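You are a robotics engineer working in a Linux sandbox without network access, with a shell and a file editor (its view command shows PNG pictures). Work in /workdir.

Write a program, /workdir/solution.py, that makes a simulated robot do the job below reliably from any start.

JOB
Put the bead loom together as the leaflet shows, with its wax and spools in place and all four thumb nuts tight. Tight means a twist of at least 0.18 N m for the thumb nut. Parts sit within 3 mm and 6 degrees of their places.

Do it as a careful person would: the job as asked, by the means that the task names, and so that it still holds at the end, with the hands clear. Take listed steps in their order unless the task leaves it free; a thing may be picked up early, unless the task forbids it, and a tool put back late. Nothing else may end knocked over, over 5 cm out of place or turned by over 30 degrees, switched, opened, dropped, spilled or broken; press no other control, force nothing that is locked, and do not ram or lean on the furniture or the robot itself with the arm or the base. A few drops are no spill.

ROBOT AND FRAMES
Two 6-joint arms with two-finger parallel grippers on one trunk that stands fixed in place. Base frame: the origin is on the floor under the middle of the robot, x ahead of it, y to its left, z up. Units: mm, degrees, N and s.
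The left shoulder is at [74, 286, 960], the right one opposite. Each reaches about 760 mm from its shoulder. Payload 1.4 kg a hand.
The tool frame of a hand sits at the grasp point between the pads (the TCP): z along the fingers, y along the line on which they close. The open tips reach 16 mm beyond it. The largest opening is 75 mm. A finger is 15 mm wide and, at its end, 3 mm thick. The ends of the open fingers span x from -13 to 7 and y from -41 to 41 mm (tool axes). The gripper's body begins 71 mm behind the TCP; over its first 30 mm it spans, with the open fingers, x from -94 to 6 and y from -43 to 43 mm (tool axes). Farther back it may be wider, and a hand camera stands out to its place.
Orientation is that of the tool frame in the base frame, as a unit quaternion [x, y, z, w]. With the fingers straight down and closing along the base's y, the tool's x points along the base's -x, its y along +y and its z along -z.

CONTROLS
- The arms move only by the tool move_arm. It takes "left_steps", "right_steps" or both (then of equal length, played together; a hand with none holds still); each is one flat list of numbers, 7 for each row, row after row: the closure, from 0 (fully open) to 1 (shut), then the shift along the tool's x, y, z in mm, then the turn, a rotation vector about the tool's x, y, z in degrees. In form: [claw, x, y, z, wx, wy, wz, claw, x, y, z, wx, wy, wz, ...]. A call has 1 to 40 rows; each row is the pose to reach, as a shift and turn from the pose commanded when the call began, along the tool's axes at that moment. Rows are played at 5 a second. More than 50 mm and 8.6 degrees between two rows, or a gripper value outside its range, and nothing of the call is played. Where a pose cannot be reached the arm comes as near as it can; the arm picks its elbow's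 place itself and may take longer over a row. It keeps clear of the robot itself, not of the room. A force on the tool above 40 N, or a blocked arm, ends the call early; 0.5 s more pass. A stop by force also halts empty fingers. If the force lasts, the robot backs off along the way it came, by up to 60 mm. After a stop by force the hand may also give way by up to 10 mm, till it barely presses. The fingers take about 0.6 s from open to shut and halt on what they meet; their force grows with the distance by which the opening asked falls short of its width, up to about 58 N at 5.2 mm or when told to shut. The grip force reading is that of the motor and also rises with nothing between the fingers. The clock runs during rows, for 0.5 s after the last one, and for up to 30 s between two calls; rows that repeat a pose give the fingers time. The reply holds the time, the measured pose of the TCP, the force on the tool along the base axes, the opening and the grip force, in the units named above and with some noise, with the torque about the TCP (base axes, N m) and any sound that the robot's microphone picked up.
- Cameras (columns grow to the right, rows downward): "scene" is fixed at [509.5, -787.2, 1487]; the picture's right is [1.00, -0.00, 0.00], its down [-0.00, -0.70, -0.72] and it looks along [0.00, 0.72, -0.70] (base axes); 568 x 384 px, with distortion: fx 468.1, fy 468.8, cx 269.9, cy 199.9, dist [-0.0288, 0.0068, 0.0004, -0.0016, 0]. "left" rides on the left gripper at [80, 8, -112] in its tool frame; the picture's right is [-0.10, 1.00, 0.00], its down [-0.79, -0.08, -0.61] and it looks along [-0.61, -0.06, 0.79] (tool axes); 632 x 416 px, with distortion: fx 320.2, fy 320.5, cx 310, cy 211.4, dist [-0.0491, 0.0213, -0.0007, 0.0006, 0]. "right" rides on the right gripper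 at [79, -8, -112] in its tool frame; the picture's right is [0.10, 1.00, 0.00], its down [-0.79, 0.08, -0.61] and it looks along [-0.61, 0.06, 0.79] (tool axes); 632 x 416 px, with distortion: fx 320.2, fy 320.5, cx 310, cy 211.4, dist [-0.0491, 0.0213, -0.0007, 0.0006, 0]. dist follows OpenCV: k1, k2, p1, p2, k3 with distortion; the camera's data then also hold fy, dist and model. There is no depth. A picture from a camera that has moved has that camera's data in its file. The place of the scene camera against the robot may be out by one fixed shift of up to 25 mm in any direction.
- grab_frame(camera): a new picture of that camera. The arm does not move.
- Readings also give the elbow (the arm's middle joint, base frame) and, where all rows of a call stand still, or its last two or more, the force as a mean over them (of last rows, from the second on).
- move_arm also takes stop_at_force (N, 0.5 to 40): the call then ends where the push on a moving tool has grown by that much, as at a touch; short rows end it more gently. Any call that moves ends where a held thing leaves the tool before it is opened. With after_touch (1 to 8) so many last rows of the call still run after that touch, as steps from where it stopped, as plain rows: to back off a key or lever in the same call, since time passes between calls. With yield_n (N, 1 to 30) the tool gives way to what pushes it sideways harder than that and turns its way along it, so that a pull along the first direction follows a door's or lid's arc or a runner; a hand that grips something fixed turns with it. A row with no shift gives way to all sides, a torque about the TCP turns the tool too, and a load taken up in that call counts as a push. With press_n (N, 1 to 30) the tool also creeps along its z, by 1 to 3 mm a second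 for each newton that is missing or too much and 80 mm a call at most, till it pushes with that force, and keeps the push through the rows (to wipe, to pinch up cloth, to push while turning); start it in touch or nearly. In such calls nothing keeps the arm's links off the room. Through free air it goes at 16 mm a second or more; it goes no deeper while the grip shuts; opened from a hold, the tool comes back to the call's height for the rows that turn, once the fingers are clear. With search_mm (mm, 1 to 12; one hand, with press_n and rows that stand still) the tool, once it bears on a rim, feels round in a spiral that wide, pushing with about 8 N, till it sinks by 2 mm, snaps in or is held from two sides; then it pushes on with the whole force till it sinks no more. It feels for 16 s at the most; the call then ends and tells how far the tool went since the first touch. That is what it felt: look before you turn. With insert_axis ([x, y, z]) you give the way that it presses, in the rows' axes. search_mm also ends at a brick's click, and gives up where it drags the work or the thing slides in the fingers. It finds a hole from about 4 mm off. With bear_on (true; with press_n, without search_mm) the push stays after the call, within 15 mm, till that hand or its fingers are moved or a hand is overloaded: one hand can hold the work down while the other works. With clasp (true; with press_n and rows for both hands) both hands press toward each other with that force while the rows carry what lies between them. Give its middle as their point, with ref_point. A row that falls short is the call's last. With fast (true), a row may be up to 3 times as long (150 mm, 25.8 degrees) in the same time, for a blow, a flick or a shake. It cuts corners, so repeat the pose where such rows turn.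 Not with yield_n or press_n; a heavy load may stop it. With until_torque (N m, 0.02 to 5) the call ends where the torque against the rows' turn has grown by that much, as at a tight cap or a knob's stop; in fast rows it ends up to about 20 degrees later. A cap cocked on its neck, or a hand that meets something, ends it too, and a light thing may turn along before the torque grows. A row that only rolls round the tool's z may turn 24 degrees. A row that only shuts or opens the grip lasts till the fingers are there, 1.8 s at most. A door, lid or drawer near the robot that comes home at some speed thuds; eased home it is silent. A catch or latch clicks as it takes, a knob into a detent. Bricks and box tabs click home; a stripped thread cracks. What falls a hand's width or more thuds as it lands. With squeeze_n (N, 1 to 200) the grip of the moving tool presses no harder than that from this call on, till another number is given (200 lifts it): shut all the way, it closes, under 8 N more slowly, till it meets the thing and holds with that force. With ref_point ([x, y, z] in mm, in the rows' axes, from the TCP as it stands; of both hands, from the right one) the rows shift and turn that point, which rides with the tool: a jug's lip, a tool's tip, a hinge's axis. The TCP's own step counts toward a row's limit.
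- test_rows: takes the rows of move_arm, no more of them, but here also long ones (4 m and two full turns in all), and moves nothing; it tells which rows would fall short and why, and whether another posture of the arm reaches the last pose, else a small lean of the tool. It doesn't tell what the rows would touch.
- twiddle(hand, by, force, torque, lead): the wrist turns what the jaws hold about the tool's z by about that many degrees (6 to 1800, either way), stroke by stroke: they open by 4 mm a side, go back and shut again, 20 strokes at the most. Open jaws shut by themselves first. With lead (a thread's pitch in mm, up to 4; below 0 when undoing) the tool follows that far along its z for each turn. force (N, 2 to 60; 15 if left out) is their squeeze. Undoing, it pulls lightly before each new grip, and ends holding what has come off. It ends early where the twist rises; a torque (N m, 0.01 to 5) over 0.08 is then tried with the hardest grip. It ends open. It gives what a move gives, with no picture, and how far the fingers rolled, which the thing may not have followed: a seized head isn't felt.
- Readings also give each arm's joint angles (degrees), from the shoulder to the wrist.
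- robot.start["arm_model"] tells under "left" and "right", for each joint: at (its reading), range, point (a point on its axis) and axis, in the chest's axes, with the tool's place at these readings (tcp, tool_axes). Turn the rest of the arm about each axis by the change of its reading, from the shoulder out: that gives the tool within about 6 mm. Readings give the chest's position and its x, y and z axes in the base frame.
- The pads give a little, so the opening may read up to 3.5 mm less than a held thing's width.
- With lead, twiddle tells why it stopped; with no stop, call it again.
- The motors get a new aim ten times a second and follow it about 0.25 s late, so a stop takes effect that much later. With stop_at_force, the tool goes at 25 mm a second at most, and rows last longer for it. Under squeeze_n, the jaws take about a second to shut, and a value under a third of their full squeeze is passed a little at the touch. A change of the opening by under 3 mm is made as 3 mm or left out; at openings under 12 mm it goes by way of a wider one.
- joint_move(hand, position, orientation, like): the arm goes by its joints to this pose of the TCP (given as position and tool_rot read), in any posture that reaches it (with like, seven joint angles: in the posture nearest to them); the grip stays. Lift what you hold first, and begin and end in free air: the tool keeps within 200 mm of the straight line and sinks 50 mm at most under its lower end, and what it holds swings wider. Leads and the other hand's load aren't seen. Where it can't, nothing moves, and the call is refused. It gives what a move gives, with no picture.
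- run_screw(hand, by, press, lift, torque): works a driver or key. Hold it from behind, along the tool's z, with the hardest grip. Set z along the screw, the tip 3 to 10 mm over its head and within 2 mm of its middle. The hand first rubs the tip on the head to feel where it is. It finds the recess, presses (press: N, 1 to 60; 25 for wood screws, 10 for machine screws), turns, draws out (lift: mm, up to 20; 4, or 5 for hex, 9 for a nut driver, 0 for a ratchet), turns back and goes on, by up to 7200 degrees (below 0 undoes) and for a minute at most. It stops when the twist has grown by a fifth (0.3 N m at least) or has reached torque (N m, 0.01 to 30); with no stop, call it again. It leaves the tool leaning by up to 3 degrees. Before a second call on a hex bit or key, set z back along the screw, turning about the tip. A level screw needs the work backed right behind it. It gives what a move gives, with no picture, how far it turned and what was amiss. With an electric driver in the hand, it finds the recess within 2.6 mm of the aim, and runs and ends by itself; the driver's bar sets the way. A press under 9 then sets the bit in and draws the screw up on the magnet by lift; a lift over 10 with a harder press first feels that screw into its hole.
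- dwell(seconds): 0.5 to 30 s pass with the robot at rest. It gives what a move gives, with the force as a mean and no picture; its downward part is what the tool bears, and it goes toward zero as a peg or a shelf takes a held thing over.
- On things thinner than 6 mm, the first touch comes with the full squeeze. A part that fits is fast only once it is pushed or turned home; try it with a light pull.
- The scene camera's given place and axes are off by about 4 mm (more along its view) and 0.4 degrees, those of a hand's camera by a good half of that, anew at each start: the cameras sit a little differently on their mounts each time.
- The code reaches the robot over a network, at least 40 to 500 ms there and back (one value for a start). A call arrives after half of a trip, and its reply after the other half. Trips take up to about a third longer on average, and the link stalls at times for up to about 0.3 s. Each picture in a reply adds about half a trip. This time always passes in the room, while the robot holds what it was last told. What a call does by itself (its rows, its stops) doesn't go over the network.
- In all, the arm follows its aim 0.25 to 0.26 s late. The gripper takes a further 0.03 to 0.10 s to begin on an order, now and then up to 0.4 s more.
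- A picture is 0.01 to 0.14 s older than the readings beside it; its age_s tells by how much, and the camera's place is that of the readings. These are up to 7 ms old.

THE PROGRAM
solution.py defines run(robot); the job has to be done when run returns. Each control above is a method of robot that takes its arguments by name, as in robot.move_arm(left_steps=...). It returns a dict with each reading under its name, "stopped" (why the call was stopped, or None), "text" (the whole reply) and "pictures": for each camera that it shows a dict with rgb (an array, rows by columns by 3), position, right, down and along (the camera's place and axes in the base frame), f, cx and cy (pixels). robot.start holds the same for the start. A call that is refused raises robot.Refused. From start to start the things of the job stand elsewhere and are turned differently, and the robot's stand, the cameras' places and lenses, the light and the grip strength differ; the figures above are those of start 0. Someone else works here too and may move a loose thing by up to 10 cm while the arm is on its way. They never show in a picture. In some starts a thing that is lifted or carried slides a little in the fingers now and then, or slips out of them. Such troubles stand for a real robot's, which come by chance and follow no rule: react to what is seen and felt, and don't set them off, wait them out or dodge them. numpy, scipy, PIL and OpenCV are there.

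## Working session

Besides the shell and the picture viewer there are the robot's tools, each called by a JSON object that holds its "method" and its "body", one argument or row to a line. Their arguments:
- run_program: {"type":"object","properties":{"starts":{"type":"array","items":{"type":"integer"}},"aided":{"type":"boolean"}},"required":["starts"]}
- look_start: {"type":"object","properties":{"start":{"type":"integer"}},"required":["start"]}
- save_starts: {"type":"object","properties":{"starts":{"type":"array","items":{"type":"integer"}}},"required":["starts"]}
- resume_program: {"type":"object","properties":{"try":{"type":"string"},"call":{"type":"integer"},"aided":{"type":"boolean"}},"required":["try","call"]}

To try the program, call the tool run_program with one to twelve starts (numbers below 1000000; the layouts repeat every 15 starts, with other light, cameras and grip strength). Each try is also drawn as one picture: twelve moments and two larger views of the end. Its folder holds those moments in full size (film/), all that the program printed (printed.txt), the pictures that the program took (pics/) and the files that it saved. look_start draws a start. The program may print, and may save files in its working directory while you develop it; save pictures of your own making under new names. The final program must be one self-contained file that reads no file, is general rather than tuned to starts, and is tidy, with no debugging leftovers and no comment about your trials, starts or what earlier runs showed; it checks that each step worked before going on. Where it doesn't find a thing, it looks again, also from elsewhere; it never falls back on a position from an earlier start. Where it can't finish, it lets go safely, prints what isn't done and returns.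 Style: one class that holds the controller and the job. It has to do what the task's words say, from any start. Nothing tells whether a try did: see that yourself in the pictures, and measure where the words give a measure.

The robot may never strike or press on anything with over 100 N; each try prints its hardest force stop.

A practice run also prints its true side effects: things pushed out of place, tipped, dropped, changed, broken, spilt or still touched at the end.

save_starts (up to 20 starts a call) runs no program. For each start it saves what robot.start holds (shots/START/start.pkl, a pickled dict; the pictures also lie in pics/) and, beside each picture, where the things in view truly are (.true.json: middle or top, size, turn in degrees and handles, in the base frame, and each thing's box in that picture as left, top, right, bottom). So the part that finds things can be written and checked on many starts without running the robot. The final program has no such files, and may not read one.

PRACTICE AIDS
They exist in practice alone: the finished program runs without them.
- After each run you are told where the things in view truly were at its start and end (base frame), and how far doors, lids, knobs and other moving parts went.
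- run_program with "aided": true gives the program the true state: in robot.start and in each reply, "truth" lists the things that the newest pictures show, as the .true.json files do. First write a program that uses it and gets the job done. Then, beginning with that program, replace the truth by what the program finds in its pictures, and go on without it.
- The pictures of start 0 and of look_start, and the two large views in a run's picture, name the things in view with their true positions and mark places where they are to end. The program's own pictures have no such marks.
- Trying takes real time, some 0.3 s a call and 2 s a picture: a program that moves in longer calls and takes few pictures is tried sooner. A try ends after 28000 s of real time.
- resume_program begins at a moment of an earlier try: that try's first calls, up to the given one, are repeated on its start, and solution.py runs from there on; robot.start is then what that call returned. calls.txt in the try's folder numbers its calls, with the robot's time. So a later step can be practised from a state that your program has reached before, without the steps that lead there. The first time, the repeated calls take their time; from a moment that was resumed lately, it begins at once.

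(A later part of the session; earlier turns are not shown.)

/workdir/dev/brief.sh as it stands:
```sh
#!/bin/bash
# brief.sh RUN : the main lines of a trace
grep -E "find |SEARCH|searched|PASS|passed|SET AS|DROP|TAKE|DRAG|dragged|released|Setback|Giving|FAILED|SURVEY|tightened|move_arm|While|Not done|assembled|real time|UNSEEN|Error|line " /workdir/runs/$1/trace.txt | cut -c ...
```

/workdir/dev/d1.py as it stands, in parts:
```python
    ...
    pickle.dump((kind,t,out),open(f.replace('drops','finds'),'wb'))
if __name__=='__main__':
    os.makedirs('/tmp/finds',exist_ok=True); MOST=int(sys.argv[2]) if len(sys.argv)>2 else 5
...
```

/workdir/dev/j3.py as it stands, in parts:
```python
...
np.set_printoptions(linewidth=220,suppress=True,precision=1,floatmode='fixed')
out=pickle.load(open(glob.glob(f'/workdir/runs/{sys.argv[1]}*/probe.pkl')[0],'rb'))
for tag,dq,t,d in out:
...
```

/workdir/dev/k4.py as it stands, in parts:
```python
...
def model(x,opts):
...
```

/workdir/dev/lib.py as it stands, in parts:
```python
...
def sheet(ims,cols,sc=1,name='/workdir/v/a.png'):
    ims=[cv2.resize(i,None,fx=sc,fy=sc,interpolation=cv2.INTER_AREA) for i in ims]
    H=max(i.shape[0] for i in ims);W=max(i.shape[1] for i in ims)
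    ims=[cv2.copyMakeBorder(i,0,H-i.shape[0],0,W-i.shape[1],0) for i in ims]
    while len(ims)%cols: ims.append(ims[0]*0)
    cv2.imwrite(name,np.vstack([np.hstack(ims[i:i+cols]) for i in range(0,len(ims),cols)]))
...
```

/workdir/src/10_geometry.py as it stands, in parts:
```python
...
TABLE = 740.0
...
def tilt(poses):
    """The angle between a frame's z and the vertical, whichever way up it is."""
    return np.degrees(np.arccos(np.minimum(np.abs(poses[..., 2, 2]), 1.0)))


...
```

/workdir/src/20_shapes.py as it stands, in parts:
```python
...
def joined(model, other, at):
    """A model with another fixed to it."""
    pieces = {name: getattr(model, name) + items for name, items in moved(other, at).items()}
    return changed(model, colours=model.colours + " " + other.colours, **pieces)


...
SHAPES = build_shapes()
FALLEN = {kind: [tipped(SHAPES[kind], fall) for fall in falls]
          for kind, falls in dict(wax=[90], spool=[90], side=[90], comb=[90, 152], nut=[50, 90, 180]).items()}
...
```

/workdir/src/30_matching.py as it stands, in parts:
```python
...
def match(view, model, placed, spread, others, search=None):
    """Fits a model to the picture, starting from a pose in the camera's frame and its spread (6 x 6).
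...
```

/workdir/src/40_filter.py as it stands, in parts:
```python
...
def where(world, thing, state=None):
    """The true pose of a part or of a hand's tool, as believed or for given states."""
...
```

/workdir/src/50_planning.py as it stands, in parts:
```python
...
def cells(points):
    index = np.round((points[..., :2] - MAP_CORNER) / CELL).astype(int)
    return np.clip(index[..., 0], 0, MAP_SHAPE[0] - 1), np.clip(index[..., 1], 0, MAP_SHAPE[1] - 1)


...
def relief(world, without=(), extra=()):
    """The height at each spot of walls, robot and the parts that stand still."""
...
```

{"method": "run_program", "body": {
  "starts": [100,101,102,103,104,105,106,107],
  "aided": true
}}

```text
start 100: the program ran to its end; ended at 2256 s after 952 calls; force stops 0; side effects: none; picture: runs/047_start100/film.png
truly, at the start (base frame, mm): loom bed middle [423.0, 48.0, 784.0], turned -46.0 degrees; thread wax middle [468.0, -243.0, 750.0], turned 130.0 degrees; warp spool middle [482.0, -170.0, 760.0], turned 139.0 degrees; loom side middle [373.0, 300.0, 763.0], turned -60.0 degrees; warp roller middle [206.0, 214.0, 763.0], turned -53.0 degrees; comb bar middle [638.0, -69.0, 749.0], turned 27.0 degrees; warp spool middle [530.0, -261.0, 760.0], turned -78.0 degrees; loom side middle [620.0, 71.0, 763.0], turned 139.0 degrees; warp roller middle [243.0, 167.0, 763.0], turned -53.0 degrees; comb bar middle [599.0, -357.0, 749.0], turned -77.0 degrees; thumb nut middle [388.0, -68.0, 748.0], turned 41.0 degrees; thumb nut middle [264.0, -7.0, 748.0], turned 65.0 degrees; thumb nut middle [316.0, -100.0, 748.0], turned 18.0 degrees; thumb nut middle [582.0, -155.0, 748.0], turned 14.0 degrees; roller rest middle [224.0, 191.0, 753.0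], turned -53.0 degrees; leaflet middle [680.0, 266.0, 873.0], turned -40.0 degrees
truly, at the end (base frame, mm): loom bed middle [423.0, 48.0, 784.0], turned -47.0 degrees; thread wax middle [423.0, 47.0, 768.0], turned -133.0 degrees; warp spool middle [591.0, -14.0, 753.0], turned 155.0 degrees; loom side middle [387.0, 13.0, 781.0], turned -47.0 degrees; warp roller middle [504.0, -39.0, 789.0], turned -47.0 degrees; comb bar middle [478.0, -11.0, 813.0], turned -47.0 degrees; warp spool middle [530.0, -261.0, 760.0], turned -78.0 degrees; loom side middle [460.0, 82.0, 781.0], turned 133.0 degrees; warp roller middle [343.0, 134.0, 789.0], turned -47.0 degrees; comb bar middle [369.0, 106.0, 813.0], turned 133.0 degrees; thumb nut middle [332.0, 72.0, 830.0], turned -166.0 degrees; thumb nut middle [405.0, 141.0, 830.0], turned 142.0 degrees; thumb nut middle [442.0, -44.0, 830.0], turned -14.0 degrees; thumb nut middle [515.0, 24.0, 830.0], turned -85.0 degrees; sealed bead pot middle [389.0, 629.0, 779.0], turned -45.0 degrees; sealed bead pot middle [318.0, 686.0, 779.0], turned -45.0 degrees
[26] move_arm None ['heard: thud']
[44] move_arm None ['heard: thud']
[92] move_arm None ['heard: thud']
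Setback: a spool can't be reached.
Setback: a spool can't be reached.
Setback: a spool can't be reached.
Setback: a spool can't be reached.
Setback: a spool can't be reached.
Setback: a spool can't be reached.
Setback: a spool can't be reached.
Setback: a spool can't be reached.
Setback: a spool can't be reached.
[183 429s] NOTE ABANDONED spool budget [([597.0, -17.0, 754.0], 152.0, 90), ([530.0, -261.0, 760.0], -78.0, 0)]
[562] move_arm None ['left hand out of reach, approached as far as the arm can: row 3 (row 3: the arm is stretched; short by 5.0 mm and 1.0 degrees)']
Setback: the arm was stopped.
[666] move_arm None ['heard: thud']
[712] move_arm None ['heard: thud']
[753] move_arm None ['heard: thud']
Setback: a nut can't be reached.
Not done: 2 x spool not in place.
real time 2771 cpu 570

start 101: the program ran to its end; ended at 1960 s after 896 calls; force stops 0; side effects: none; picture: runs/047_start101/film.png
truly, at the start (base frame, mm): loom bed middle [410.0, -10.0, 784.0], turned -90.0 degrees; thread wax middle [255.0, -15.0, 750.0], turned -139.0 degrees; warp spool middle [359.0, -344.0, 760.0], turned 79.0 degrees; loom side middle [579.0, 248.0, 763.0], turned 59.0 degrees; warp roller middle [330.0, 322.0, 763.0], turned -81.0 degrees; comb bar middle [357.0, -438.0, 749.0], turned -139.0 degrees; warp spool middle [246.0, -249.0, 760.0], turned 147.0 degrees; loom side middle [527.0, -259.0, 763.0], turned -97.0 degrees; warp roller middle [339.0, 263.0, 763.0], turned -81.0 degrees; comb bar middle [624.0, -253.0, 749.0], turned -164.0 degrees; thumb nut middle [267.0, -141.0, 748.0], turned -174.0 degrees; thumb nut middle [250.0, -194.0, 748.0], turned 87.0 degrees; thumb nut middle [429.0, -208.0, 748.0], turned 37.0 degrees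; thumb nut middle [345.0, -235.0, 748.0], turned 144.0 degrees; roller rest middle [334.0, 293.0, 753.0], turned -81.0 degrees
truly, at the end (base frame, mm): loom bed middle [410.0, -9.0, 784.0], turned -90.0 degrees; thread wax middle [410.0, -9.0, 768.0], turned -142.0 degrees; warp spool middle [410.0, -59.0, 778.0], turned 12.0 degrees; loom side middle [461.0, -9.0, 781.0], turned -90.0 degrees; warp roller middle [416.0, 230.0, 753.0], turned -83.0 degrees; comb bar middle [411.0, -89.0, 813.0], turned -90.0 degrees; warp spool middle [410.0, 39.0, 778.0], turned -19.0 degrees; loom side middle [361.0, -10.0, 781.0], turned -90.0 degrees; warp roller middle [339.0, 263.0, 763.0], turned -81.0 degrees; comb bar middle [410.0, 71.0, 813.0], turned -90.0 degrees; thumb nut middle [460.0, 71.0, 830.0], turned 12.0 degrees; thumb nut middle [360.0, 71.0, 830.0], turned 64.0 degrees; thumb nut middle [460.0, -89.0, 830.0], turned 165.0 degrees; thumb nut middle [360.0, -89.0, 830.0], turned 113.0 degrees; roller rest middle [334.0, 293.0, 753.0], turned -81.0 degrees
[152 293s]   LOWER FAILED
[217] move_arm None ['heard: thud']
[383] move_arm None ['heard: thud']
Setback: a roller can't be reached.
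Setback: a roller can't be reached.
Setback: a roller can't be reached.
Setback: a roller can't be reached.
Setback: a roller can't be reached.
Setback: a roller can't be reached.
Setback: a roller can't be reached.
Setback: a roller can't be reached.
Setback: a roller can't be reached.
[521 1198s] NOTE ABANDONED roller budget [([416.0, 230.0, 753.0], -83.0, 15), ([339.0, 263.0, 763.0], -81.0, 8)]
[532] move_arm None ['heard: thud']
[550] move_arm None ['heard: thud']
[616] move_arm None ['heard: thud']
[656] move_arm None ['heard: thud']
[696] move_arm None ['heard: thud']
Not done: 2 x roller not in place.
real time 2658 cpu 581

start 102: the program ran to its end; ended at 1965 s after 721 calls; force stops 0; side effects: none; picture: runs/047_start102/film.png
truly, at the start (base frame, mm): loom bed middle [452.0, 73.0, 784.0], turned -91.0 degrees; thread wax middle [318.0, 72.0, 750.0], turned -132.0 degrees; warp spool middle [377.0, -181.0, 760.0], turned 79.0 degrees; loom side middle [632.0, 291.0, 763.0], turned 83.0 degrees; warp roller middle [479.0, 357.0, 763.0], turned -92.0 degrees; comb bar middle [409.0, -380.0, 749.0], turned 98.0 degrees; warp spool middle [308.0, -261.0, 760.0], turned -69.0 degrees; loom side middle [597.0, -27.0, 763.0], turned -101.0 degrees; warp roller middle [477.0, 297.0, 763.0], turned -92.0 degrees; comb bar middle [498.0, -235.0, 749.0], turned -128.0 degrees; thumb nut middle [295.0, -145.0, 748.0], turned 24.0 degrees; thumb nut middle [573.0, 161.0, 748.0], turned -103.0 degrees; thumb nut middle [335.0, 143.0, 748.0], turned -112.0 degrees; thumb nut middle [380.0, -267.0, 748.0], turned -118.0 degrees; roller rest middle [478.0, 328.0, 753.0], turned -92.0 degrees
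truly, at the end (base frame, mm): loom bed middle [452.0, 73.0, 784.0], turned -91.0 degrees; loom side middle [632.0, 291.0, 763.0], turned 83.0 degrees; warp roller middle [479.0, 357.0, 763.0], turned -92.0 degrees; comb bar middle [409.0, -380.0, 749.0], turned 98.0 degrees; loom side middle [417.0, 250.0, 754.0], turned -2.0 degrees; warp roller middle [476.0, 298.0, 763.0], turned -92.0 degrees; comb bar middle [499.0, -235.0, 749.0], turned -128.0 degrees; thumb nut middle [573.0, 161.0, 748.0], turned -103.0 degrees; thumb nut middle [380.0, -267.0, 748.0], turned -118.0 degrees; roller rest middle [478.0, 328.0, 753.0], turned -92.0 degrees
[45] move_arm None ['heard: thud']
Setback: the wax doesn't sit in its place.
Setback: the wax doesn't sit in its place.
Setback: the wax doesn't sit in its place.
[236 490s]   LOWER FAILED
[250 514s]   LOWER FAILED
[359] move_arm None ['heard: thud']
[460 943s]   LOWER FAILED
Setback: there is no clear way for the hand.
Setback: a side can't be found.
[721 1964s] NOTE ABANDONED side not found [([632.0, 291.0, 763.0], 83.0, 0), ([417.0, 250.0, 754.0], -2.0, 102)]
Giving up: not found.
Not done: 2 x side not in place; 2 x roller not in place; 2 x comb not in place; 4 x nut not in place; 4 x nut not tight.
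real time 2636 cpu 698

start 103: the program ran to its end; ended at 2063 s after 998 calls; force stops 0; side effects: none; picture: runs/047_start103/film.png
truly, at the start (base frame, mm): loom bed middle [360.0, -210.0, 784.0], turned -90.0 degrees; thread wax middle [258.0, -475.0, 750.0], turned 11.0 degrees; warp spool middle [385.0, -558.0, 760.0], turned -30.0 degrees; loom side middle [537.0, -26.0, 763.0], turned 91.0 degrees; warp roller middle [298.0, 121.0, 763.0], turned -100.0 degrees; comb bar middle [397.0, -447.0, 749.0], turned 64.0 degrees; warp spool middle [255.0, -571.0, 760.0], turned 71.0 degrees; loom side middle [520.0, -321.0, 763.0], turned -94.0 degrees; warp roller middle [287.0, 62.0, 763.0], turned -100.0 degrees; comb bar middle [485.0, -563.0, 749.0], turned 177.0 degrees; thumb nut middle [241.0, -224.0, 748.0], turned -4.0 degrees; thumb nut middle [209.0, -410.0, 748.0], turned 148.0 degrees; thumb nut middle [217.0, -278.0, 748.0], turned 119.0 degrees; thumb nut middle [241.0, -148.0, 748.0], turned -104.0 degrees; roller rest middle [293.0, 93.0, 753.0], turned -100.0 degrees
truly, at the end (base frame, mm): loom bed middle [359.0, -210.0, 784.0], turned -90.0 degrees; thread wax middle [360.0, -210.0, 768.0], turned -58.0 degrees; warp spool middle [359.0, -161.0, 778.0], turned 16.0 degrees; loom side middle [410.0, -211.0, 781.0], turned 89.0 degrees; warp roller middle [359.0, -328.0, 789.0], turned 89.0 degrees; comb bar middle [359.0, -130.0, 813.0], turned 89.0 degrees; warp spool middle [360.0, -259.0, 778.0], turned 175.0 degrees; loom side middle [309.0, -209.0, 781.0], turned -91.0 degrees; warp roller middle [361.0, -92.0, 789.0], turned 89.0 degrees; comb bar middle [360.0, -290.0, 813.0], turned -90.0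 degrees; thumb nut middle [241.0, -224.0, 748.0], turned -4.0 degrees; thumb nut middle [209.0, -410.0, 748.0], turned 148.0 degrees; roller rest middle [292.0, 91.0, 753.0], turned -101.0 degrees
[53] move_arm stopped in row 4 (right hand): the held thing left the tool; the commanded pose is now the measured one ['stopped in row 4 (right hand):
[103] move_arm None ['heard: thud']
[152] move_arm None ['heard: thud']
[251] move_arm stopped in row 6 (right hand): the held thing left the tool; the commanded pose is now the measured one ['stopped in row 6 (right hand)
Setback: the arm was stopped.
[267] move_arm None ['heard: thud']
[360] move_arm None ['heard: thud']
[542 1035s]   LOWER FAILED
Setback: the comb isn't in the hand.
[596 1139s]   LOWER FAILED
Setback: the comb isn't in the hand.
[621] move_arm stopped in row 6 (right hand): the held thing left the tool; the commanded pose is now the measured one ['stopped in row 6 (right hand)
Setback: the arm was stopped.
Setback: a nut can't be reached.
Setback: a nut can't be reached.
Setback: a nut can't be reached.
Setback: a nut can't be reached.
Setback: a nut can't be reached.
Setback: a nut can't be found.
[998 2062s] NOTE ABANDONED nut not found [([241.0, -224.0, 748.0], -4.0, 0), ([209.0, -410.0, 748.0], 148.0, 0)]
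Not done: 4 x nut not in place; 4 x nut not tight.
real time 2784 cpu 688

start 104: the program ran to its end; ended at 1833 s after 614 calls; force stops 0; side effects: none; picture: runs/047_start104/film.png
truly, at the start (base frame, mm): loom bed middle [455.0, 70.0, 784.0], turned -81.0 degrees; thread wax middle [551.0, -235.0, 750.0], turned 178.0 degrees; warp spool middle [357.0, -370.0, 760.0], turned -14.0 degrees; loom side middle [667.0, 314.0, 763.0], turned -95.0 degrees; warp roller middle [465.0, 362.0, 763.0], turned -92.0 degrees; comb bar middle [485.0, -183.0, 749.0], turned -93.0 degrees; warp spool middle [359.0, -283.0, 760.0], turned 103.0 degrees; loom side middle [645.0, -144.0, 763.0], turned -99.0 degrees; warp roller middle [464.0, 302.0, 763.0], turned -92.0 degrees; comb bar middle [550.0, -355.0, 749.0], turned 88.0 degrees; thumb nut middle [649.0, 30.0, 748.0], turned 119.0 degrees; thumb nut middle [310.0, 95.0, 748.0], turned -70.0 degrees; thumb nut middle [321.0, -184.0, 748.0], turned -107.0 degrees; thumb nut middle [307.0, -75.0, 748.0], turned -114.0 degrees; roller rest middle [464.0, 333.0, 753.0], turned -92.0 degrees
truly, at the end (base frame, mm): loom bed middle [455.0, 70.0, 784.0], turned -81.0 degrees; thread wax middle [626.0, -30.0, 756.0], turned 122.0 degrees; warp spool middle [357.0, -370.0, 760.0], turned -14.0 degrees; loom side middle [406.0, 62.0, 781.0], turned -80.0 degrees; warp roller middle [476.0, 326.0, 761.0], turned 88.0 degrees; comb bar middle [477.0, -42.0, 806.0], turned 99.0 degrees; warp spool middle [614.0, -90.0, 754.0], turned -141.0 degrees; loom side middle [505.0, 78.0, 781.0], turned -81.0 degrees; warp roller middle [463.0, 301.0, 763.0], turned -92.0 degrees; comb bar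 middle [550.0, -355.0, 749.0], turned 88.0 degrees; thumb nut middle [649.0, 30.0, 748.0], turned 119.0 degrees; thumb nut middle [310.0, 95.0, 748.0], turned -70.0 degrees; thumb nut middle [321.0, -184.0, 748.0], turned -107.0 degrees; thumb nut middle [307.0, -75.0, 748.0], turned -114.0 degrees; roller rest middle [464.0, 331.0, 753.0], turned -92.0 degrees
[26] move_arm None ['heard: thud']
[45] move_arm None ['heard: thud']
Setback: a wax can't be reached.
Setback: a wax can't be reached.
Setback: a wax can't be reached.
Setback: a wax can't be reached.
Setback: a wax can't be reached.
Setback: a wax can't be reached.
Setback: a wax can't be reached.
[88 177s] NOTE ABANDONED wax budget [([634.0, -42.0, 756.0], 123.0, 90)]
[97] move_arm None ['heard: thud']
Setback: a spool can't be reached.
Setback: a spool can't be reached.
Setback: a spool can't be reached.
Setback: a spool can't be reached.
Setback: a spool can't be reached.
Setback: a spool can't be reached.
Setback: a spool can't be reached.
Setback: a spool can't be reached.
Setback: a spool can't be reached.
[153 313s] NOTE ABANDONED spool budget [([357.0, -370.0, 760.0], -14.0, 0), ([622.0, -84.0, 753.0], 40.0, 90)]
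[166] move_arm None ['heard: thud']
[267] move_arm stopped in row 4 (right hand): the held thing left the tool; the commanded pose is now the measured one ['stopped in row 4 (right hand)
Setback: row 1 steps farther than a row can; nothing moved.
Setback: a roller can't be reached.
Setback: a roller can't be reached.
Setback: a roller can't be reached.
Setback: a roller can't be reached.
Setback: a roller can't be reached.
Setback: a roller can't be reached.
Setback: a roller can't be reached.
Setback: a roller can't be reached.
Setback: a roller can't be reached.
[407 1058s] NOTE ABANDONED roller budget [([476.0, 326.0, 761.0], 88.0, 161), ([463.0, 301.0, 763.0], -92.0, 5)]
Setback: a comb can't be reached.
Setback: the fingers have missed the comb.
Setback: a comb can't be reached.
Setback: the comb isn't where it was.
Setback: a comb can't be reached.
Setback: the fingers have missed the comb.
Setback: a comb can't be reached.
Setback: the fingers have missed the comb.
[611 1816s] NOTE ABANDONED comb budget [([477.0, -42.0, 806.0], 99.0, 148), ([550.0, -355.0, 749.0], 88.0, 0)]
Giving up: budget.
Not done: 1 x wax not in place; 2 x spool not in place; 2 x roller not in place; 2 x comb not in place; 4 x nut not in place; 4 x nut not tight.
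real time 2802 cpu 890

start 105: the program ran to its end; ended at 994 s after 505 calls; force stops 0; side effects: wj loom comb1 is still touched; picture: runs/047_start105/film.png
truly, at the start (base frame, mm): loom bed middle [443.0, -31.0, 784.0], turned -47.0 degrees; thread wax middle [547.0, -338.0, 750.0], turned -150.0 degrees; warp spool middle [621.0, -196.0, 760.0], turned -11.0 degrees; loom side middle [507.0, 104.0, 763.0], turned 126.0 degrees; warp roller middle [222.0, 193.0, 763.0], turned -70.0 degrees; comb bar middle [729.0, -364.0, 749.0], turned -179.0 degrees; warp spool middle [603.0, -286.0, 760.0], turned -105.0 degrees; loom side middle [540.0, 189.0, 763.0], turned -46.0 degrees; warp roller middle [243.0, 136.0, 763.0], turned -70.0 degrees; comb bar middle [671.0, -89.0, 749.0], turned -132.0 degrees; thumb nut middle [299.0, -42.0, 748.0], turned -47.0 degrees; thumb nut middle [310.0, -118.0, 748.0], turned 111.0 degrees; thumb nut middle [448.0, -235.0, 748.0], turned 70.0 degrees; thumb nut middle [760.0, -183.0, 748.0], turned -40.0 degrees; roller rest middle [232.0, 165.0, 753.0], turned -70.0 degrees
truly, at the end (base frame, mm): loom bed middle [443.0, -31.0, 784.0], turned -47.0 degrees; thread wax middle [442.0, -32.0, 768.0], turned -112.0 degrees; warp spool middle [476.0, -67.0, 778.0], turned 13.0 degrees; loom side middle [406.0, -65.0, 781.0], turned -47.0 degrees; warp roller middle [522.0, -117.0, 789.0], turned -47.0 degrees; comb bar middle [729.0, -364.0, 749.0], turned -179.0 degrees; warp spool middle [409.0, 5.0, 778.0], turned -129.0 degrees; loom side middle [479.0, 3.0, 781.0], turned -47.0 degrees; warp roller middle [362.0, 56.0, 789.0], turned 133.0 degrees; comb bar middle [321.0, -392.0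, 976.0], turned -110.0 degrees; thumb nut middle [299.0, -42.0, 748.0], turned -47.0 degrees; thumb nut middle [310.0, -118.0, 748.0], turned 111.0 degrees; thumb nut middle [448.0, -235.0, 748.0], turned 70.0 degrees; thumb nut middle [760.0, -183.0, 748.0], turned -40.0 degrees; sealed bead pot middle [389.0, 615.0, 779.0], turned -45.0 degrees; sealed bead pot middle [460.0, 559.0, 779.0], turned -45.0 degrees
[26] move_arm None ['heard: thud']
[44] move_arm None ['heard: thud']
[90] move_arm None ['heard: thud']
[130] move_arm None ['heard: thud']
[261] move_arm None ['heard: thud']
[472] move_arm None ['heard: thud']
Setback: there is no free spot for the comb.
Setback: there is no free spot for the comb.
Setback: there is no free spot for the comb.
Setback: there is no free spot for the comb.
Setback: there is no free spot for the comb.
Setback: there is no free spot for the comb.
Setback: there is no free spot for the comb.
Setback: there is no free spot for the comb.
Setback: there is no free spot for the comb.
Setback: there is no free spot for the comb.
Setback: there is no free spot for the comb.
Setback: there is no free spot for the comb.
Setback: there is no free spot for the comb.
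Setback: there is no free spot for the comb.
Setback: there is no free spot for the comb.
Setback: there is no free spot for the comb.
Setback: there is no free spot for the comb.
Setback: there is no free spot for the comb.
Setback: there is no free spot for the comb.
Setback: there is no free spot for the comb.
Setback: there is no free spot for the comb.
Setback: there is no free spot for the comb.
Setback: there is no free spot for the comb.
Setback: there is no free spot for the comb.
Setback: there is no free spot for the comb.
Setback: there is no free spot for the comb.
Setback: there is no free spot for the comb.
Setback: there is no free spot for the comb.
Setback: there is no free spot for the comb.
Setback: there is no free spot for the comb.
Giving up: there is no free spot for the comb.
While withdrawing: there is no free spot for the comb.
Not done: 2 x comb not in place; 4 x nut not in place; 4 x nut not tight.
real time 1374 cpu 298

start 106: the program ran to its end; ended at 1902 s after 684 calls; force stops 0; side effects: wj loom roller0 on the floor; picture: runs/047_start106/film.png
truly, at the start (base frame, mm): loom bed middle [460.0, 240.0, 784.0], turned -90.0 degrees; thread wax middle [546.0, 45.0, 750.0], turned -18.0 degrees; warp spool middle [334.0, 98.0, 760.0], turned -72.0 degrees; loom side middle [652.0, 281.0, 763.0], turned 102.0 degrees; warp roller middle [379.0, 563.0, 763.0], turned -78.0 degrees; comb bar middle [425.0, -4.0, 749.0], turned 158.0 degrees; warp spool middle [397.0, -113.0, 760.0], turned -139.0 degrees; loom side middle [620.0, -57.0, 763.0], turned 91.0 degrees; warp roller middle [391.0, 504.0, 763.0], turned -78.0 degrees; comb bar middle [468.0, -208.0, 749.0], turned 103.0 degrees; thumb nut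 middle [313.0, 378.0, 748.0], turned 86.0 degrees; thumb nut middle [300.0, 285.0, 748.0], turned -147.0 degrees; thumb nut middle [317.0, 232.0, 748.0], turned -59.0 degrees; thumb nut middle [308.0, -18.0, 748.0], turned -84.0 degrees; roller rest middle [385.0, 534.0, 753.0], turned -78.0 degrees
truly, at the end (base frame, mm): loom bed middle [461.0, 240.0, 784.0], turned -90.0 degrees; loom side middle [411.0, 240.0, 781.0], turned 90.0 degrees; comb bar middle [433.0, 158.0, 769.0], turned -34.0 degrees; warp spool middle [461.0, 191.0, 778.0], turned -117.0 degrees; loom side middle [511.0, 240.0, 781.0], turned 90.0 degrees; warp roller middle [391.0, 503.0, 763.0], turned -78.0 degrees; comb bar middle [468.0, -208.0, 749.0], turned 103.0 degrees; thumb nut middle [313.0, 378.0, 748.0], turned 86.0 degrees; thumb nut middle [300.0, 285.0, 748.0], turned -147.0 degrees; thumb nut middle [317.0, 232.0, 748.0], turned -59.0 degrees; thumb nut middle [308.0, -18.0, 748.0], turned -84.0 degrees; roller rest middle [385.0, 533.0, 753.0], turned -78.0 degrees
[26] move_arm None ['heard: thud']
[142] move_arm None ['heard: thud']
[193] move_arm None ['heard: thud']
[284] move_arm None ['heard: thud']
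[312] move_arm None ['heard: thud']
[348] move_arm stopped in row 13 (right hand): the held thing left the tool; the commanded pose is now the measured one ['stopped in row 13 (right han
[467] move_arm None ['heard: thud']
Setback: a roller can't be found.
[519 1171s] NOTE ABANDONED roller not found [([391.0, 503.0, 763.0], -78.0, 9)]
[570] move_arm stopped in row 4 (right hand): the held thing left the tool; the commanded pose is now the measured one ['stopped in row 4 (right hand)
Setback: a comb can't be reached.
Setback: a comb can't be reached.
Setback: a comb can't be reached.
Setback: a comb can't be reached.
Setback: a comb can't be reached.
Setback: a comb can't be reached.
Setback: a comb can't be reached.
[682 1888s] NOTE ABANDONED comb budget [([433.0, 158.0, 769.0], -34.0, 90), ([468.0, -208.0, 749.0], 103.0, 0)]
Giving up: budget.
Not done: 2 x roller not in place; 2 x comb not in place; 4 x nut not in place; 4 x nut not tight.
real time 2735 cpu 783

start 107: the program ran to its end; ended at 1141 s after 357 calls; force stops 0; side effects: none; picture: runs/047_start107/film.png
truly, at the start (base frame, mm): loom bed middle [453.0, -17.0, 784.0], turned -41.0 degrees; thread wax middle [652.0, -390.0, 750.0], turned 45.0 degrees; warp spool middle [653.0, -100.0, 760.0], turned -63.0 degrees; loom side middle [560.0, 146.0, 763.0], turned 139.0 degrees; warp roller middle [266.0, 207.0, 763.0], turned -39.0 degrees; comb bar middle [706.0, -283.0, 749.0], turned -24.0 degrees; warp spool middle [571.0, -333.0, 760.0], turned 131.0 degrees; loom side middle [620.0, 7.0, 763.0], turned -44.0 degrees; warp roller middle [313.0, 170.0, 763.0], turned -39.0 degrees; comb bar middle [675.0, -223.0, 749.0], turned -45.0 degrees; thumb nut middle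 [515.0, -228.0, 748.0], turned 165.0 degrees; thumb nut middle [563.0, -256.0, 748.0], turned -68.0 degrees; thumb nut middle [471.0, 145.0, 748.0], turned 71.0 degrees; thumb nut middle [634.0, -342.0, 748.0], turned 143.0 degrees; roller rest middle [289.0, 189.0, 753.0], turned -39.0 degrees
truly, at the end (base frame, mm): loom bed middle [453.0, -17.0, 784.0], turned -41.0 degrees; thread wax middle [453.0, -17.0, 768.0], turned 54.0 degrees; warp spool middle [653.0, -100.0, 760.0], turned -63.0 degrees; loom side middle [509.0, 60.0, 749.0], turned 138.0 degrees; warp roller middle [266.0, 207.0, 763.0], turned -39.0 degrees; comb bar middle [714.0, -284.0, 749.0], turned -15.0 degrees; warp spool middle [635.0, -335.0, 753.0], turned -137.0 degrees; loom side middle [622.0, 9.0, 763.0], turned -44.0 degrees; warp roller middle [313.0, 170.0, 763.0], turned -39.0 degrees; comb bar middle [677.0, -221.0, 749.0], turned -45.0 degrees; thumb nut middle [515.0, -228.0, 748.0], turned 165.0 degrees; thumb nut middle [563.0, -256.0, 748.0], turned -68.0 degrees; thumb nut middle [474.0, 148.0, 748.0], turned 69.0 degrees; thumb nut middle [610.0, -348.0, 748.0], turned 141.0 degrees; sealed bead pot middle [389.0, 615.0, 779.0], turned -45.0 degrees; sealed bead pot middle [460.0, 559.0, 779.0], turned -45.0 degrees
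[26] move_arm None ['heard: thud']
[44] move_arm None ['heard: thud']
[153] move_arm None ['heard: thud']
Setback: a spool can't be reached.
Setback: a spool can't be reached.
Setback: a spool can't be reached.
Setback: a spool can't be reached.
Setback: a spool can't be reached.
Setback: a spool can't be reached.
Setback: a spool can't be reached.
Setback: a spool can't be reached.
Setback: a spool can't be reached.
[207 379s] NOTE ABANDONED spool budget [([653.0, -100.0, 760.0], -63.0, 0), ([635.0, -335.0, 753.0], -137.0, 90)]
[218] move_arm None ['heard: thud']
Setback: a side can't be reached.
Setback: a side can't be reached.
Setback: a side can't be reached.
Setback: a side can't be reached.
Setback: a side can't be reached.
Setback: a side can't be reached.
Setback: a side can't be reached.
Setback: a side can't be reached.
[356 1125s] NOTE ABANDONED side budget [([509.0, 60.0, 749.0], 138.0, 90), ([622.0, 9.0, 763.0], -44.0, 0)]
Giving up: budget.
Not done: 2 x spool not in place; 2 x side not in place; 2 x roller not in place; 2 x comb not in place; 4 x nut not in place; 4 x nut not tight.
real time 2008 cpu 641
```

```bash
cd /workdir/dev && cat > stuck.py <<'E'
"""stuck.py RUNPREFIX : saves the worlds in which a part couldn't be reached -> /tmp/stuck"""
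from lib import *
import re,os
os.makedirs('/tmp/stuck',exist_ok=True)
for d in sorted(glob.glob(f'/workdir/runs/{sys.argv[1]}*')):
    last=None; seen=[]
    for l in open(d+'/trace.txt'):
        m=re.match(r'\[(\d+) \d+s\] CHECKPOINT (\w+)',l)
        if m: last=m.groups()
        if "can't be reached" in l and l.startswith('Setback'):
            w=pickle.load(open(f'{d}/ck_{last[0]}.pkl','rb'))['world']; ps=[p for p in w.parts if p.kind==last[1] and p.known and p.dropped]
            if not ps: continue
            at=where(w,ps[0])[:3,3]
            if any(k==last[1] and np.linalg.norm(at-a)<25 for k,a in seen): continue
            seen.append((last[1],at)); pickle.dump((w,last[1]),open(f'/tmp/stuck/{os.path.basename(d).replace("start","")}_{last[0]}.pkl','wb'))
E
cat > stuckshow.py <<'E'
from lib import *
import os
def refresh(w):
    for p in w.parts+w.fitted:
        f=p.model.fall; p.model=[m for m in FALLEN[p.kind] if m.fall==f][0] if f else SHAPES[p.kind]
    for p in w.fitted: w.bed.model=joined(w.bed.model,p.model,p.base)
def cases(pat=''):
    for f in sorted(glob.glob(f'/tmp/stuck/*{pat}*.pkl')):
        w,k=pickle.load(open(f,'rb')); refresh(w); yield os.path.basename(f)[:-4],w,[p for p in w.parts if p.kind==k and p.known and p.dropped][0]
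if __name__=='__main__':
    ims=[]
    for n,w,p in cases(*sys.argv[1:]):
        at=where(w,p); r,c=cells(at[:3,3]); h,h0=(np.pad(x,70,constant_values=3000)[r:r+140,c:c+140] for x in(relief(w),relief(w,[p])))
        im=cv2.cvtColor(np.clip(60+(np.maximum(h,TABLE)-TABLE)*3+30*(h>TABLE),0,255).astype(np.uint8),cv2.COLOR_GRAY2BGR); im[h!=h0]=(0,0,255)
        im=cv2.resize(im[::-1,::-1],None,fx=2,fy=2,interpolation=0); cv2.putText(im,f'{n} {p.kind}{p.model.fall} t{tilt(at):.0f}',(2,12),0,.45,(0,255,0),1); cv2.putText(im,str(at[:3,3].round()),(2,272),0,.45,(0,255,0),1); ims.append(im)
    sheet(ims,4)
E
python3 stuck.py 047 && python3 stuckshow.py
```

```text
(no output)
```

View /workdir/v/a.png

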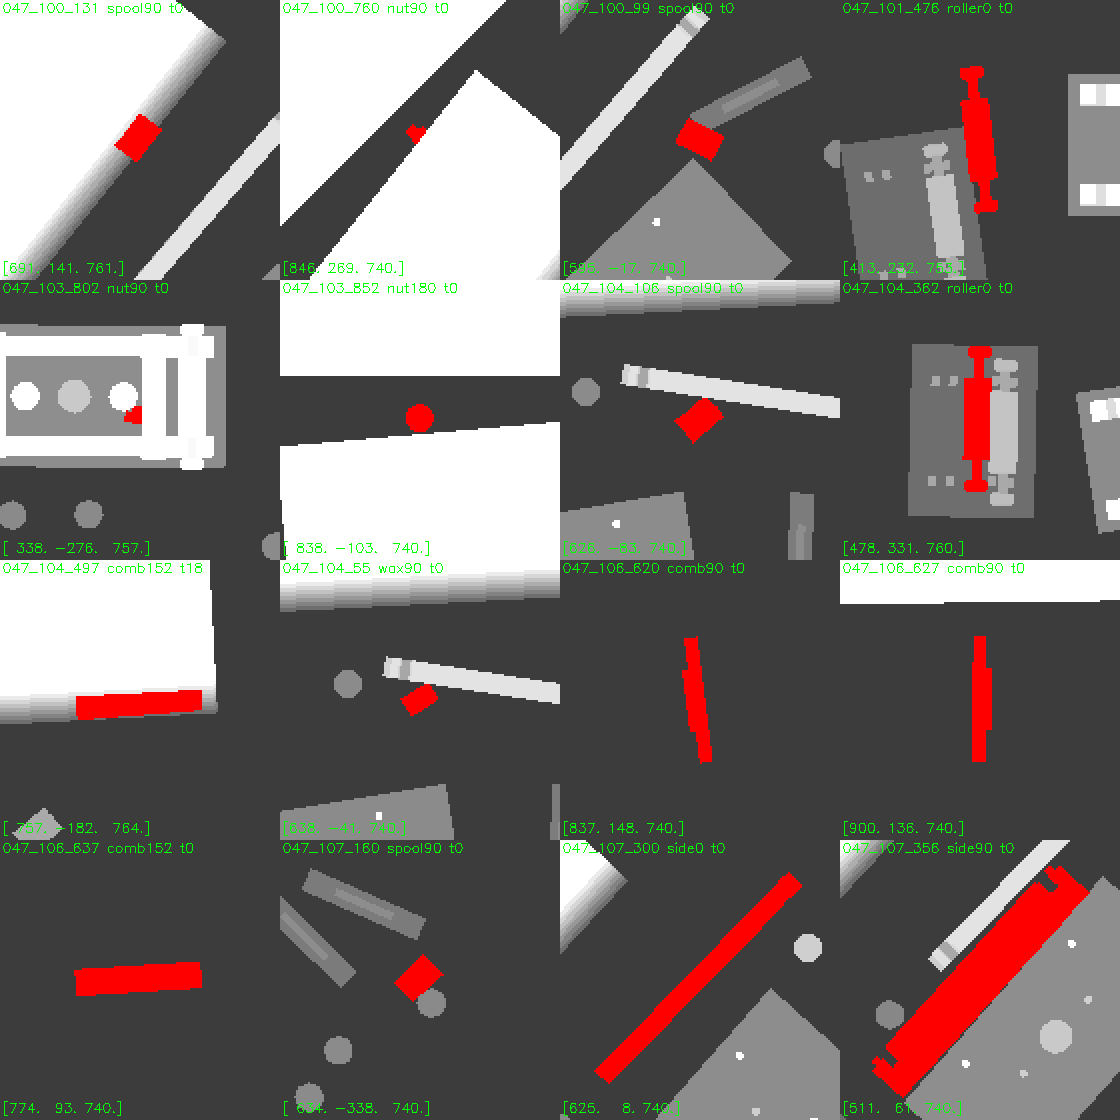

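```bash
cd /workdir && grep -B7 -A2 "steps farther" runs/047_start104/trace.txt | cut -c1-220; echo; grep -A22 "PASS ON" runs/047_start105/trace.txt | tail -24 | grep -v "SET ASIDE\|free spot" | cut -c1-200; echo; dev/brief.sh 047_start104 170 | grep -B5 -m1 "have missed"; echo;  dev/brief.sh 047_start102 170 | grep -B12 -A6 -m1 "no clear way"
```

```text
[256 626s] CHECKPOINT side
[256 626s] TAKE side right cost 1.5 lean 14 grip [-27.   0.  39.] askew [0. 0.] at [ 410. -411.  739.] -> seat [  0. -50.] true ([404.0, -412.0, 763.0], -118.0, 0)
[260 637s]       settled in 2 F [-0.4, -0.7, 1.2]
[263 641s]   reached in 2 sid82 com76 com79 spo77 nut71 nut70 err [ 0.4 -0.8  0.8] elbow 109
[266 645s]     load 0.83/149* 0.83/148 0.83/202  in hand [ 0.4  0.  -0.6  0.1  0.  -0.1] rel [464.9 -83.1  50.5] a37.1 bed None ([401.0, -410.0, 832.0], -118.0, 1)
[266 645s]   taken, width 17.6 ([401.0, -410.0, 832.0], -118.0, 1)
      [267] move_arm stopped in row 4 (right hand): the held thing left the tool; the commanded pose is now the measured one ['stopped in row 4 (right hand): the held thing left the tool; the commanded pose is now the me
Setback: row 1 steps farther than a row can; nothing moved.
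[267 647s] CHECKPOINT side
[267 647s] SEARCH side [([420.0, -423.0, 763.0], -111.0, 0), ([645.0, -144.0, 763.0], -99.0, 0)]

[488 956s] PASS ON cost 2.6 [363.   6. 956.] [ 0.3  0.6 -0.8] grip [-36.   0.  20.] lean 26
[490 965s]     pass look left True (np.float64(0.78), 221) [361.7  18.2 952.   28.6   3.6  24.6] ([360.0, 17.0, 960.0], -66.0, 28)
[490 965s]     load 0.75/221 0.78/221* 0.79/221  in hand [-64.1   0.4 -20.2   0.8 -27.6   0.3] rel  bed 0.70 ([360.0, 17.0, 960.0], -66.0, 28)
[492 968s]     pass look right True (np.float64(0.78), 164) [359.9  20.1 952.8  28.5   3.8  23.1] ([360.0, 17.0, 960.0], -66.0, 28)
[494 972s]     pass look right True (np.float64(0.8), 136) [359.8  20.  952.8  28.5   3.8  23.2] ([360.0, 17.0, 960.0], -66.0, 28)
[496 975s]     pass look right True (np.float64(0.78), 148) [359.8  20.1 952.9  28.4   3.7  23.1] ([360.0, 17.0, 960.0], -66.0, 28)
[498 979s]   reached in 2 bed73 com78 nut71 err [0.2 0.3 1. ] elbow 109
[503 986s]     pass look right True (np.float64(0.74), 153) [ 329.5  -42.9 1034.8   27.2    4.3   23.2] ([330.0, -46.0, 1042.0], -66.0, 27)
[503 986s]     load 0.74/153* 0.72/154 0.74/156  in hand [ 0.2 -0.1  0.5 -0.9  0.3  0.1] rel  bed 0.71 ([330.0, -46.0, 1042.0], -66.0, 27)
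[505 994s]   passed ([321.0, -392.0, 976.0], -110.0, 26)

      find comb 14s (152, '', [748.0, -173.0, 766.0], 'tilt 6', 'd 381 s 0.69 q 1.06', True)
      find comb 9s (90, '', [748.0, -175.0, 774.0], 'tilt 20', 'd 390 s 0.60 q 1.01', False)
      find comb 15s (152, '', [752.0, -42.0, 777.0], 'tilt 16', 'd 325 s 0.62 q 1.12', True)
[441 1173s]   searched [(152, [753.0, -38.0, 770.0], 73, None), (0, [554.0, -354.0, 740.0], 178, None)] [([481.0, -32.0, 813.0], -82.0, 0), ([550.0, -355.0, 749.0], 88.0,
[441 1173s] TAKE comb152 right cost 21.2 lean 50 grip [-55.   0.  20.] askew [52.  0.] at [753. -38. 770.] -> SPOT  true ([481.0, -32.0, 813.0], -82.0, 0)
Setback: the fingers have missed the comb.

[474 963s] SEARCH side [([632.0, 291.0, 763.0], 83.0, 0), ([597.0, -27.0, 763.0], -101.0, 0)]
[517 1086s]   searched [(0, [595.0, -27.0, 740.0], -101, np.float64(0.79))] [([632.0, 291.0, 763.0], 83.0, 0), ([597.0, -27.0, 763.0], -101.0, 0)]
[517 1086s] TAKE side right cost 2.7 lean 32 grip [-29.   0.  39.] askew [-0. -8.] at [595. -27. 740.] -> seat [  0. -50.] true ([597.0, -27.0, 763.0], -101.0, 0)
[529 1112s] DROPPED side row 1 at [611. -21. 899.] in bed [ 94. 162. 159.] -> ([642.0, -38.0, 749.0], -105.0, 90)
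Setback: the arm was stopped on its way.
[530 1114s] SEARCH side [([632.0, 291.0, 763.0], 83.0, 0), ([642.0, -38.0, 749.0], -105.0, 90)]
      find side 33s (90, '', [648.0, -52.0, 749.0], 'tilt 0', 'd 322 s 0.81 q 1.48', False)
      find side 39s (90, '', [648.0, -53.0, 749.0], 'tilt 0', 'd 341 s 0.80 q 1.71', True)
[534 1134s]   searched [(90, [640.0, -37.0, 740.0], 76, None), (0, [630.0, 294.0, 740.0], -97, np.float64(0.76))] [([632.0, 291.0, 763.0], 83.0, 0), ([642.0, -38.0, 749.0
[534 1134s] TAKE side90 right cost 3.8 lean 50 grip [-55.   0.  18.] askew [0. 0.] at [640. -37. 740.] -> SPOT  true ([642.0, -38.0, 749.0], -105.0, 90)
[543 1161s] PASS ON cost 2.8 [335.  15. 930.] [-0.1 -0.4 -0.9] grip [17.  0. 39.] lean 14
[545 1170s]   passed ([326.0, 14.0, 917.0], -119.0, 43)
Setback: there is no clear way for the hand.
[545 1170s] SET ASIDE right
[556 1197s]   released sid77 com80 com78 ([551.0, -415.0, 749.0], -158.0, 90) bed [([452.0, 73.0, 784.0], -91.0, 0)]
[556 1197s] SEARCH side [([632.0, 291.0, 763.0], 83.0, 0), ([551.0, -415.0, 749.0], -158.0, 90)]
      find side 13s (90, '', [557.0, -400.0, 749.0], 'tilt 0', 'd 315 s 0.73 q 1.24', False)
      find side 20s (90, '', [540.0, -431.0, 749.0], 'tilt 0', 'd 347 s 0.81 q 1.35', False)
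      find side 20s (90, '', [539.0, -431.0, 749.0], 'tilt 0', 'd 353 s 0.80 q 1.51', False)
```

```bash
cd /workdir && grep -h SURVEY runs/047*/trace.txt | sed 's/.*unknown/unknown/'; dev/brief.sh 047_start102 130 | tail -42 | grep -v "None$" | head -24;  dev/brief.sh 047_start102 200 | grep -B4 -A4 -m1 "doesn't sit"; dev/brief.sh 047_start106 130 | grep -A12 "DROPPED comb" | head -16
```

```text
unknown []
unknown []
unknown ['side', 'side']
unknown []
unknown []
unknown []
unknown ['leaflet', 'side']
unknown ['side', 'spool']
      find side 32s (90, '', [267.0, 297.0, 749.0], 'tilt 0', 'd 316 s 0.48 q 0.85', False)
      find side 9s (90, '', [267.0, 261.0, 749.0], 'tilt 0', 'd 388 s 0.51 q 1.05', False)
      find side 20s (90, '', [657.0, 704.0, 749.0], 'tilt 0', 'd 425 s 0.47 q 0.79', False)
      find side 14s (90, '', [591.0, 685.0, 749.0], 'tilt 0', 'd 311 s 0.56 q 0.60', False)
      find side 9s (90, '', [595.0, 709.0, 749.0], 'tilt 0', 'd 481 s 0.58 q 0.79', False)
      find side 15s (90, '', [508.0, 686.0, 749.0], 'tilt 0', 'd 310 s 0.54 q 0.57', False)
[721 1964s]   searched [(0, [629.0, 294.0, 740.0], -97, np.float64(0.71))] [([632.0, 291.0, 763.0], 83.0, 0), ([417.0, 250.0, 754.
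Setback: a side can't be found.
Giving up: not found.
Not done: 2 x side not in place; 2 x roller not in place; 2 x comb not in place; 4 x nut not in place; 4 x nut not tight.
      find wax 2s (0, '', [328.0, -67.0, 754.0], 'tilt 0', 'd 226 s 0.63 q 1.62', True)
[98 225s]   searched [(0, [328.0, -67.0, 740.0], 0, None)] [([328.0, -67.0, 750.0], 150.0, 180)]
[98 225s] TAKE wax left cost 1.0 lean 8 grip [-4.  0. 26.] askew  at [328. -67. 740.] -> seat [0. 0.] true ([328.0, -67.0, 750.0], 150.0, 180)
[127 279s]   released bed63 res78 rol54 rol59 nut66 ([452.0, 73.0, 768.0], 143.0, 180) bed [([452.0, 73.0, 784.0], -91.0, 0)]
Setback: the wax doesn't sit in its place.
[127 279s] SEARCH wax [([452.0, 73.0, 768.0], 143.0, 180)]
      find wax 1s None
      find wax 1s (0, 'SEAT', [452.0, 75.0, 772.0], 'tilt 0', 'd 295 s 0.67 q 1.33', True)
      find wax 2s (0, '', [450.0, 73.0, 776.0], 'tilt 0', 'd 223 s 0.73 q 1.41', True)
[531 1196s] DROPPED comb row 11 at [481. 201. 853.] in bed [ 38.  21. 113.] -> ([478.0, 144.0, 810.0], -152.0, 7)
Setback: the arm was stopped on its way.
[533 1201s] SEARCH comb [([478.0, 144.0, 810.0], -152.0, 7), ([468.0, -208.0, 749.0], 103.0, 0)]
      find comb 25s (0, '', [482.0, 138.0, 808.0], 'tilt 11', 'd 271 s 0.76 q 1.37', True)
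      find comb 22s (0, '', [484.0, 138.0, 805.0], 'tilt 22', 'd 276 s 0.75 q 1.32', True)
[537 1214s]   searched [(0, [485.0, 144.0, 797.0], 117, None), (0, [468.0, -211.0, 740.0], -167, np.float64(0.8))] [([478.0, 144.0
[537 1214s] TAKE comb left cost 5.1 lean 8 grip [ 9.  0. 19.] askew [-0.  0.] at [485. 144. 797.] -> seat [80.  0.] true ([478.0, 
[550 1246s] DROPPED comb row 7 at [468. 157. 895.] in bed [ 82.   8. 155.] -> ([444.0, 151.0, 769.0], 17.0, 90)
Setback: the arm was stopped on its way.
[551 1248s] SEARCH comb [([444.0, 151.0, 769.0], 17.0, 90), ([468.0, -208.0, 749.0], 103.0, 0)]
      find comb 25s (90, '', [449.0, 148.0, 756.0], 'tilt 9', 'd 307 s 0.70 q 1.04', True)
      find comb 15s (90, '', [389.0, 171.0, 762.0], 'tilt 2', 'd 240 s 0.60 q 0.75', False)
      find comb 19s None
      find comb 23s (90, '', [446.0, 154.0, 789.0], 'tilt 26', 'd 257 s 0.61 q 1.08', True)
[559 1284s]   searched [(90, [442.0, 162.0, 780.0], 111, None), (0, [468.0, -211.0, 740.0], -167, None)] [([444.0, 151.0, 769.0], 
[559 1284s] TAKE comb90 right cost 11.9 lean 26 grip [-53.   0.  22.] askew [15.  0.] at [442. 162. 780.] -> SPOT  true ([444.0, 1
```

```bash
cd /workdir && awk '/^\[98 /,/^\[133 /' runs/047_start102/trace.txt | cut -c1-190 | grep -v CHECKP | head -32; cd dev; python3 show.py 047_start102 109,121 1 2>&1 | tail -2
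```

```text
[98 225s]   searched [(0, [328.0, -67.0, 740.0], 0, None)] [([328.0, -67.0, 750.0], 150.0, 180)]
[98 225s] TAKE wax left cost 1.0 lean 8 grip [-4.  0. 26.] askew  at [328. -67. 740.] -> seat [0. 0.] true ([328.0, -67.0, 750.0], 150.0, 180)
        align 0.49 -> 0.66 [-2.9  0.5  0.4 -0.   0.1 -0.2] 442
[104 239s]   reached in 2 bed70 res78 com74 rol42 rol51 spo71 wax50 nut63 nut62 err [-1.1 -0.3  0.9] elbow 81
[107 243s]     load 0.59/116* 0.60/114 0.62/115  in hand [ 1.3 -0.1 -0.5 -0.2 -1.1  0. ] rel [ 138.2 -125.4   24.5] a1.0 bed 0.64 ([325.0, -65.0, 794.0], 150.0, 179)
[107 243s]   taken, width 31.1 ([325.0, -65.0, 794.0], 150.0, 179)
[109 249s]     load 0.58/116* 0.57/116 0.58/115  in hand [ 1.1 -0.1 -0.4 -0.2 -1.1  0. ] rel [ 1.9  2.  38. ] a0.4 bed 0.63 ([453.0, 70.0, 807.0], 143.0, 179)
[111 253s]     load 0.54/117* 0.56/118 0.52/162  in hand [ 1.  -0.  -0.4 -0.1 -1.   0. ] rel [ 1.5  0.1 18. ] a0.3 bed 0.63 ([451.0, 71.0, 787.0], 143.0, 179)
[112 256s]       down shake 0.0 [ 0.2  0.  13. ] a0.1 F [1.0, -1.6, -0.4] ([451.0, 71.0, 782.0], 143.0, 179)
[113 257s]       down shake 0.0 [ 0.7 -0.1  9.2] a0.2 F [1.4, -0.6, 2.4] ([451.0, 71.0, 779.0], 143.0, 179)
[114 258s]       down shake 0.0 [-0.1 -0.2  6.2] a0.3 F [-1.5, -0.2, 1.3] ([451.0, 71.0, 776.0], 143.0, 179)
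[115 259s]       down shake 0.0 [-0.2  0.3  2.7] a0.3 F [-1.5, 1.8, 1.0] ([451.0, 71.0, 773.0], 143.0, 179)
[116 260s]       down shake 0.0 [0.1 0.3 2.7] a0.3 F [0.0, -0.1, 1.5] ([452.0, 71.0, 772.0], 143.0, 179)
[117 263s]       down shake 0.925 [-1.4  1.1 -1.5] a0.4 F [-2.7, 0.8, 0.2] ([452.0, 73.0, 768.0], 143.0, 179)
[118 263s]     load 0.51/116 0.55/116 0.60/113*  in hand [-1.7  0.   2.4 -0.4  0.1  0. ] rel [-0.1 -0.9  1.5] a1.2 bed 0.63 ([452.0, 73.0, 768.0], 143.0, 179)
[127 279s]   released bed63 res78 rol54 rol59 nut66 ([452.0, 73.0, 768.0], 143.0, 180) bed [([452.0, 73.0, 784.0], -91.0, 0)]
Setback: the wax doesn't sit in its place.
[127 279s] SEARCH wax [([452.0, 73.0, 768.0], 143.0, 180)]
      find wax 1s None
      find wax 1s (0, 'SEAT', [452.0, 75.0, 772.0], 'tilt 0', 'd 295 s 0.67 q 1.33', True)
      find wax 2s (0, '', [450.0, 73.0, 776.0], 'tilt 0', 'd 223 s 0.73 q 1.41', True)
[134 296s]   searched [(0, [450.0, 73.0, 762.0], -91, None)] [([452.0, 73.0, 768.0], 143.0, 180)]
[134 296s] TAKE wax left cost 1.0 lean 8 grip [-4.  0. 26.] askew  at [450.  73. 762.] -> seat [0. 0.] true ([452.0, 73.0, 768.0], 143.0, 180)
[141 315s]   reached in 2 bed68 wax63 nut65 err [ 0.4 -0.5  0.8] elbow 79
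[144 320s]     load 0.68/116* 0.69/116 0.67/116  in hand [ 1.3  0.2  0.6  0.1 -0.5 -0. ] rel [-2.3 -1.4 45. ] a0.8 bed 0.70 ([451.0, 74.0, 811.0], 144.0, 179)
[144 320s]   taken, width 31.1 ([451.0, 74.0, 811.0], 144.0, 179)
[145 320s]     load 0.68/117* 0.68/117 0.68/117  in hand [ 1.4  0.2  0.6  0.1 -0.7 -0. ] rel [-2.1 -1.4 44.9] a0.7 bed 0.70 ([451.0, 74.0, 811.0], 144.0, 179)
[147 324s]     load 0.63/118* 0.63/119 0.63/117  in hand [ 1.5  0.2  0.6  0.2 -0.8 -0. ] rel [-0.1  0.9 19.7] a0.5 bed 0.67 ([453.0, 72.0, 786.0], 144.0, 180)
[148 327s]       down shake 0.0 [-0.8  0.  14.5] a0.2 F [-10.0, 4.8, 0.4] ([452.0, 72.0, 782.0], 143.0, 180)
[149 328s]       down shake 0.0 [ 0.  -0.1  8.9] a0.1 F [1.6, -0.1, 1.4] ([452.0, 72.0, 776.0], 144.0, 180)
[150 329s]       down shake 0.0 [ 0.4 -0.   5. ] a0.0 F [-0.8, 1.2, 2.7] ([453.0, 72.0, 772.0], 144.0, 180)
[151 331s]       down shake 0.0 [-0.  -0.2  4.6] a0.0 F [0.4, -0.6, 1.4] ([452.0, 72.0, 772.0], 144.0, 180)
```

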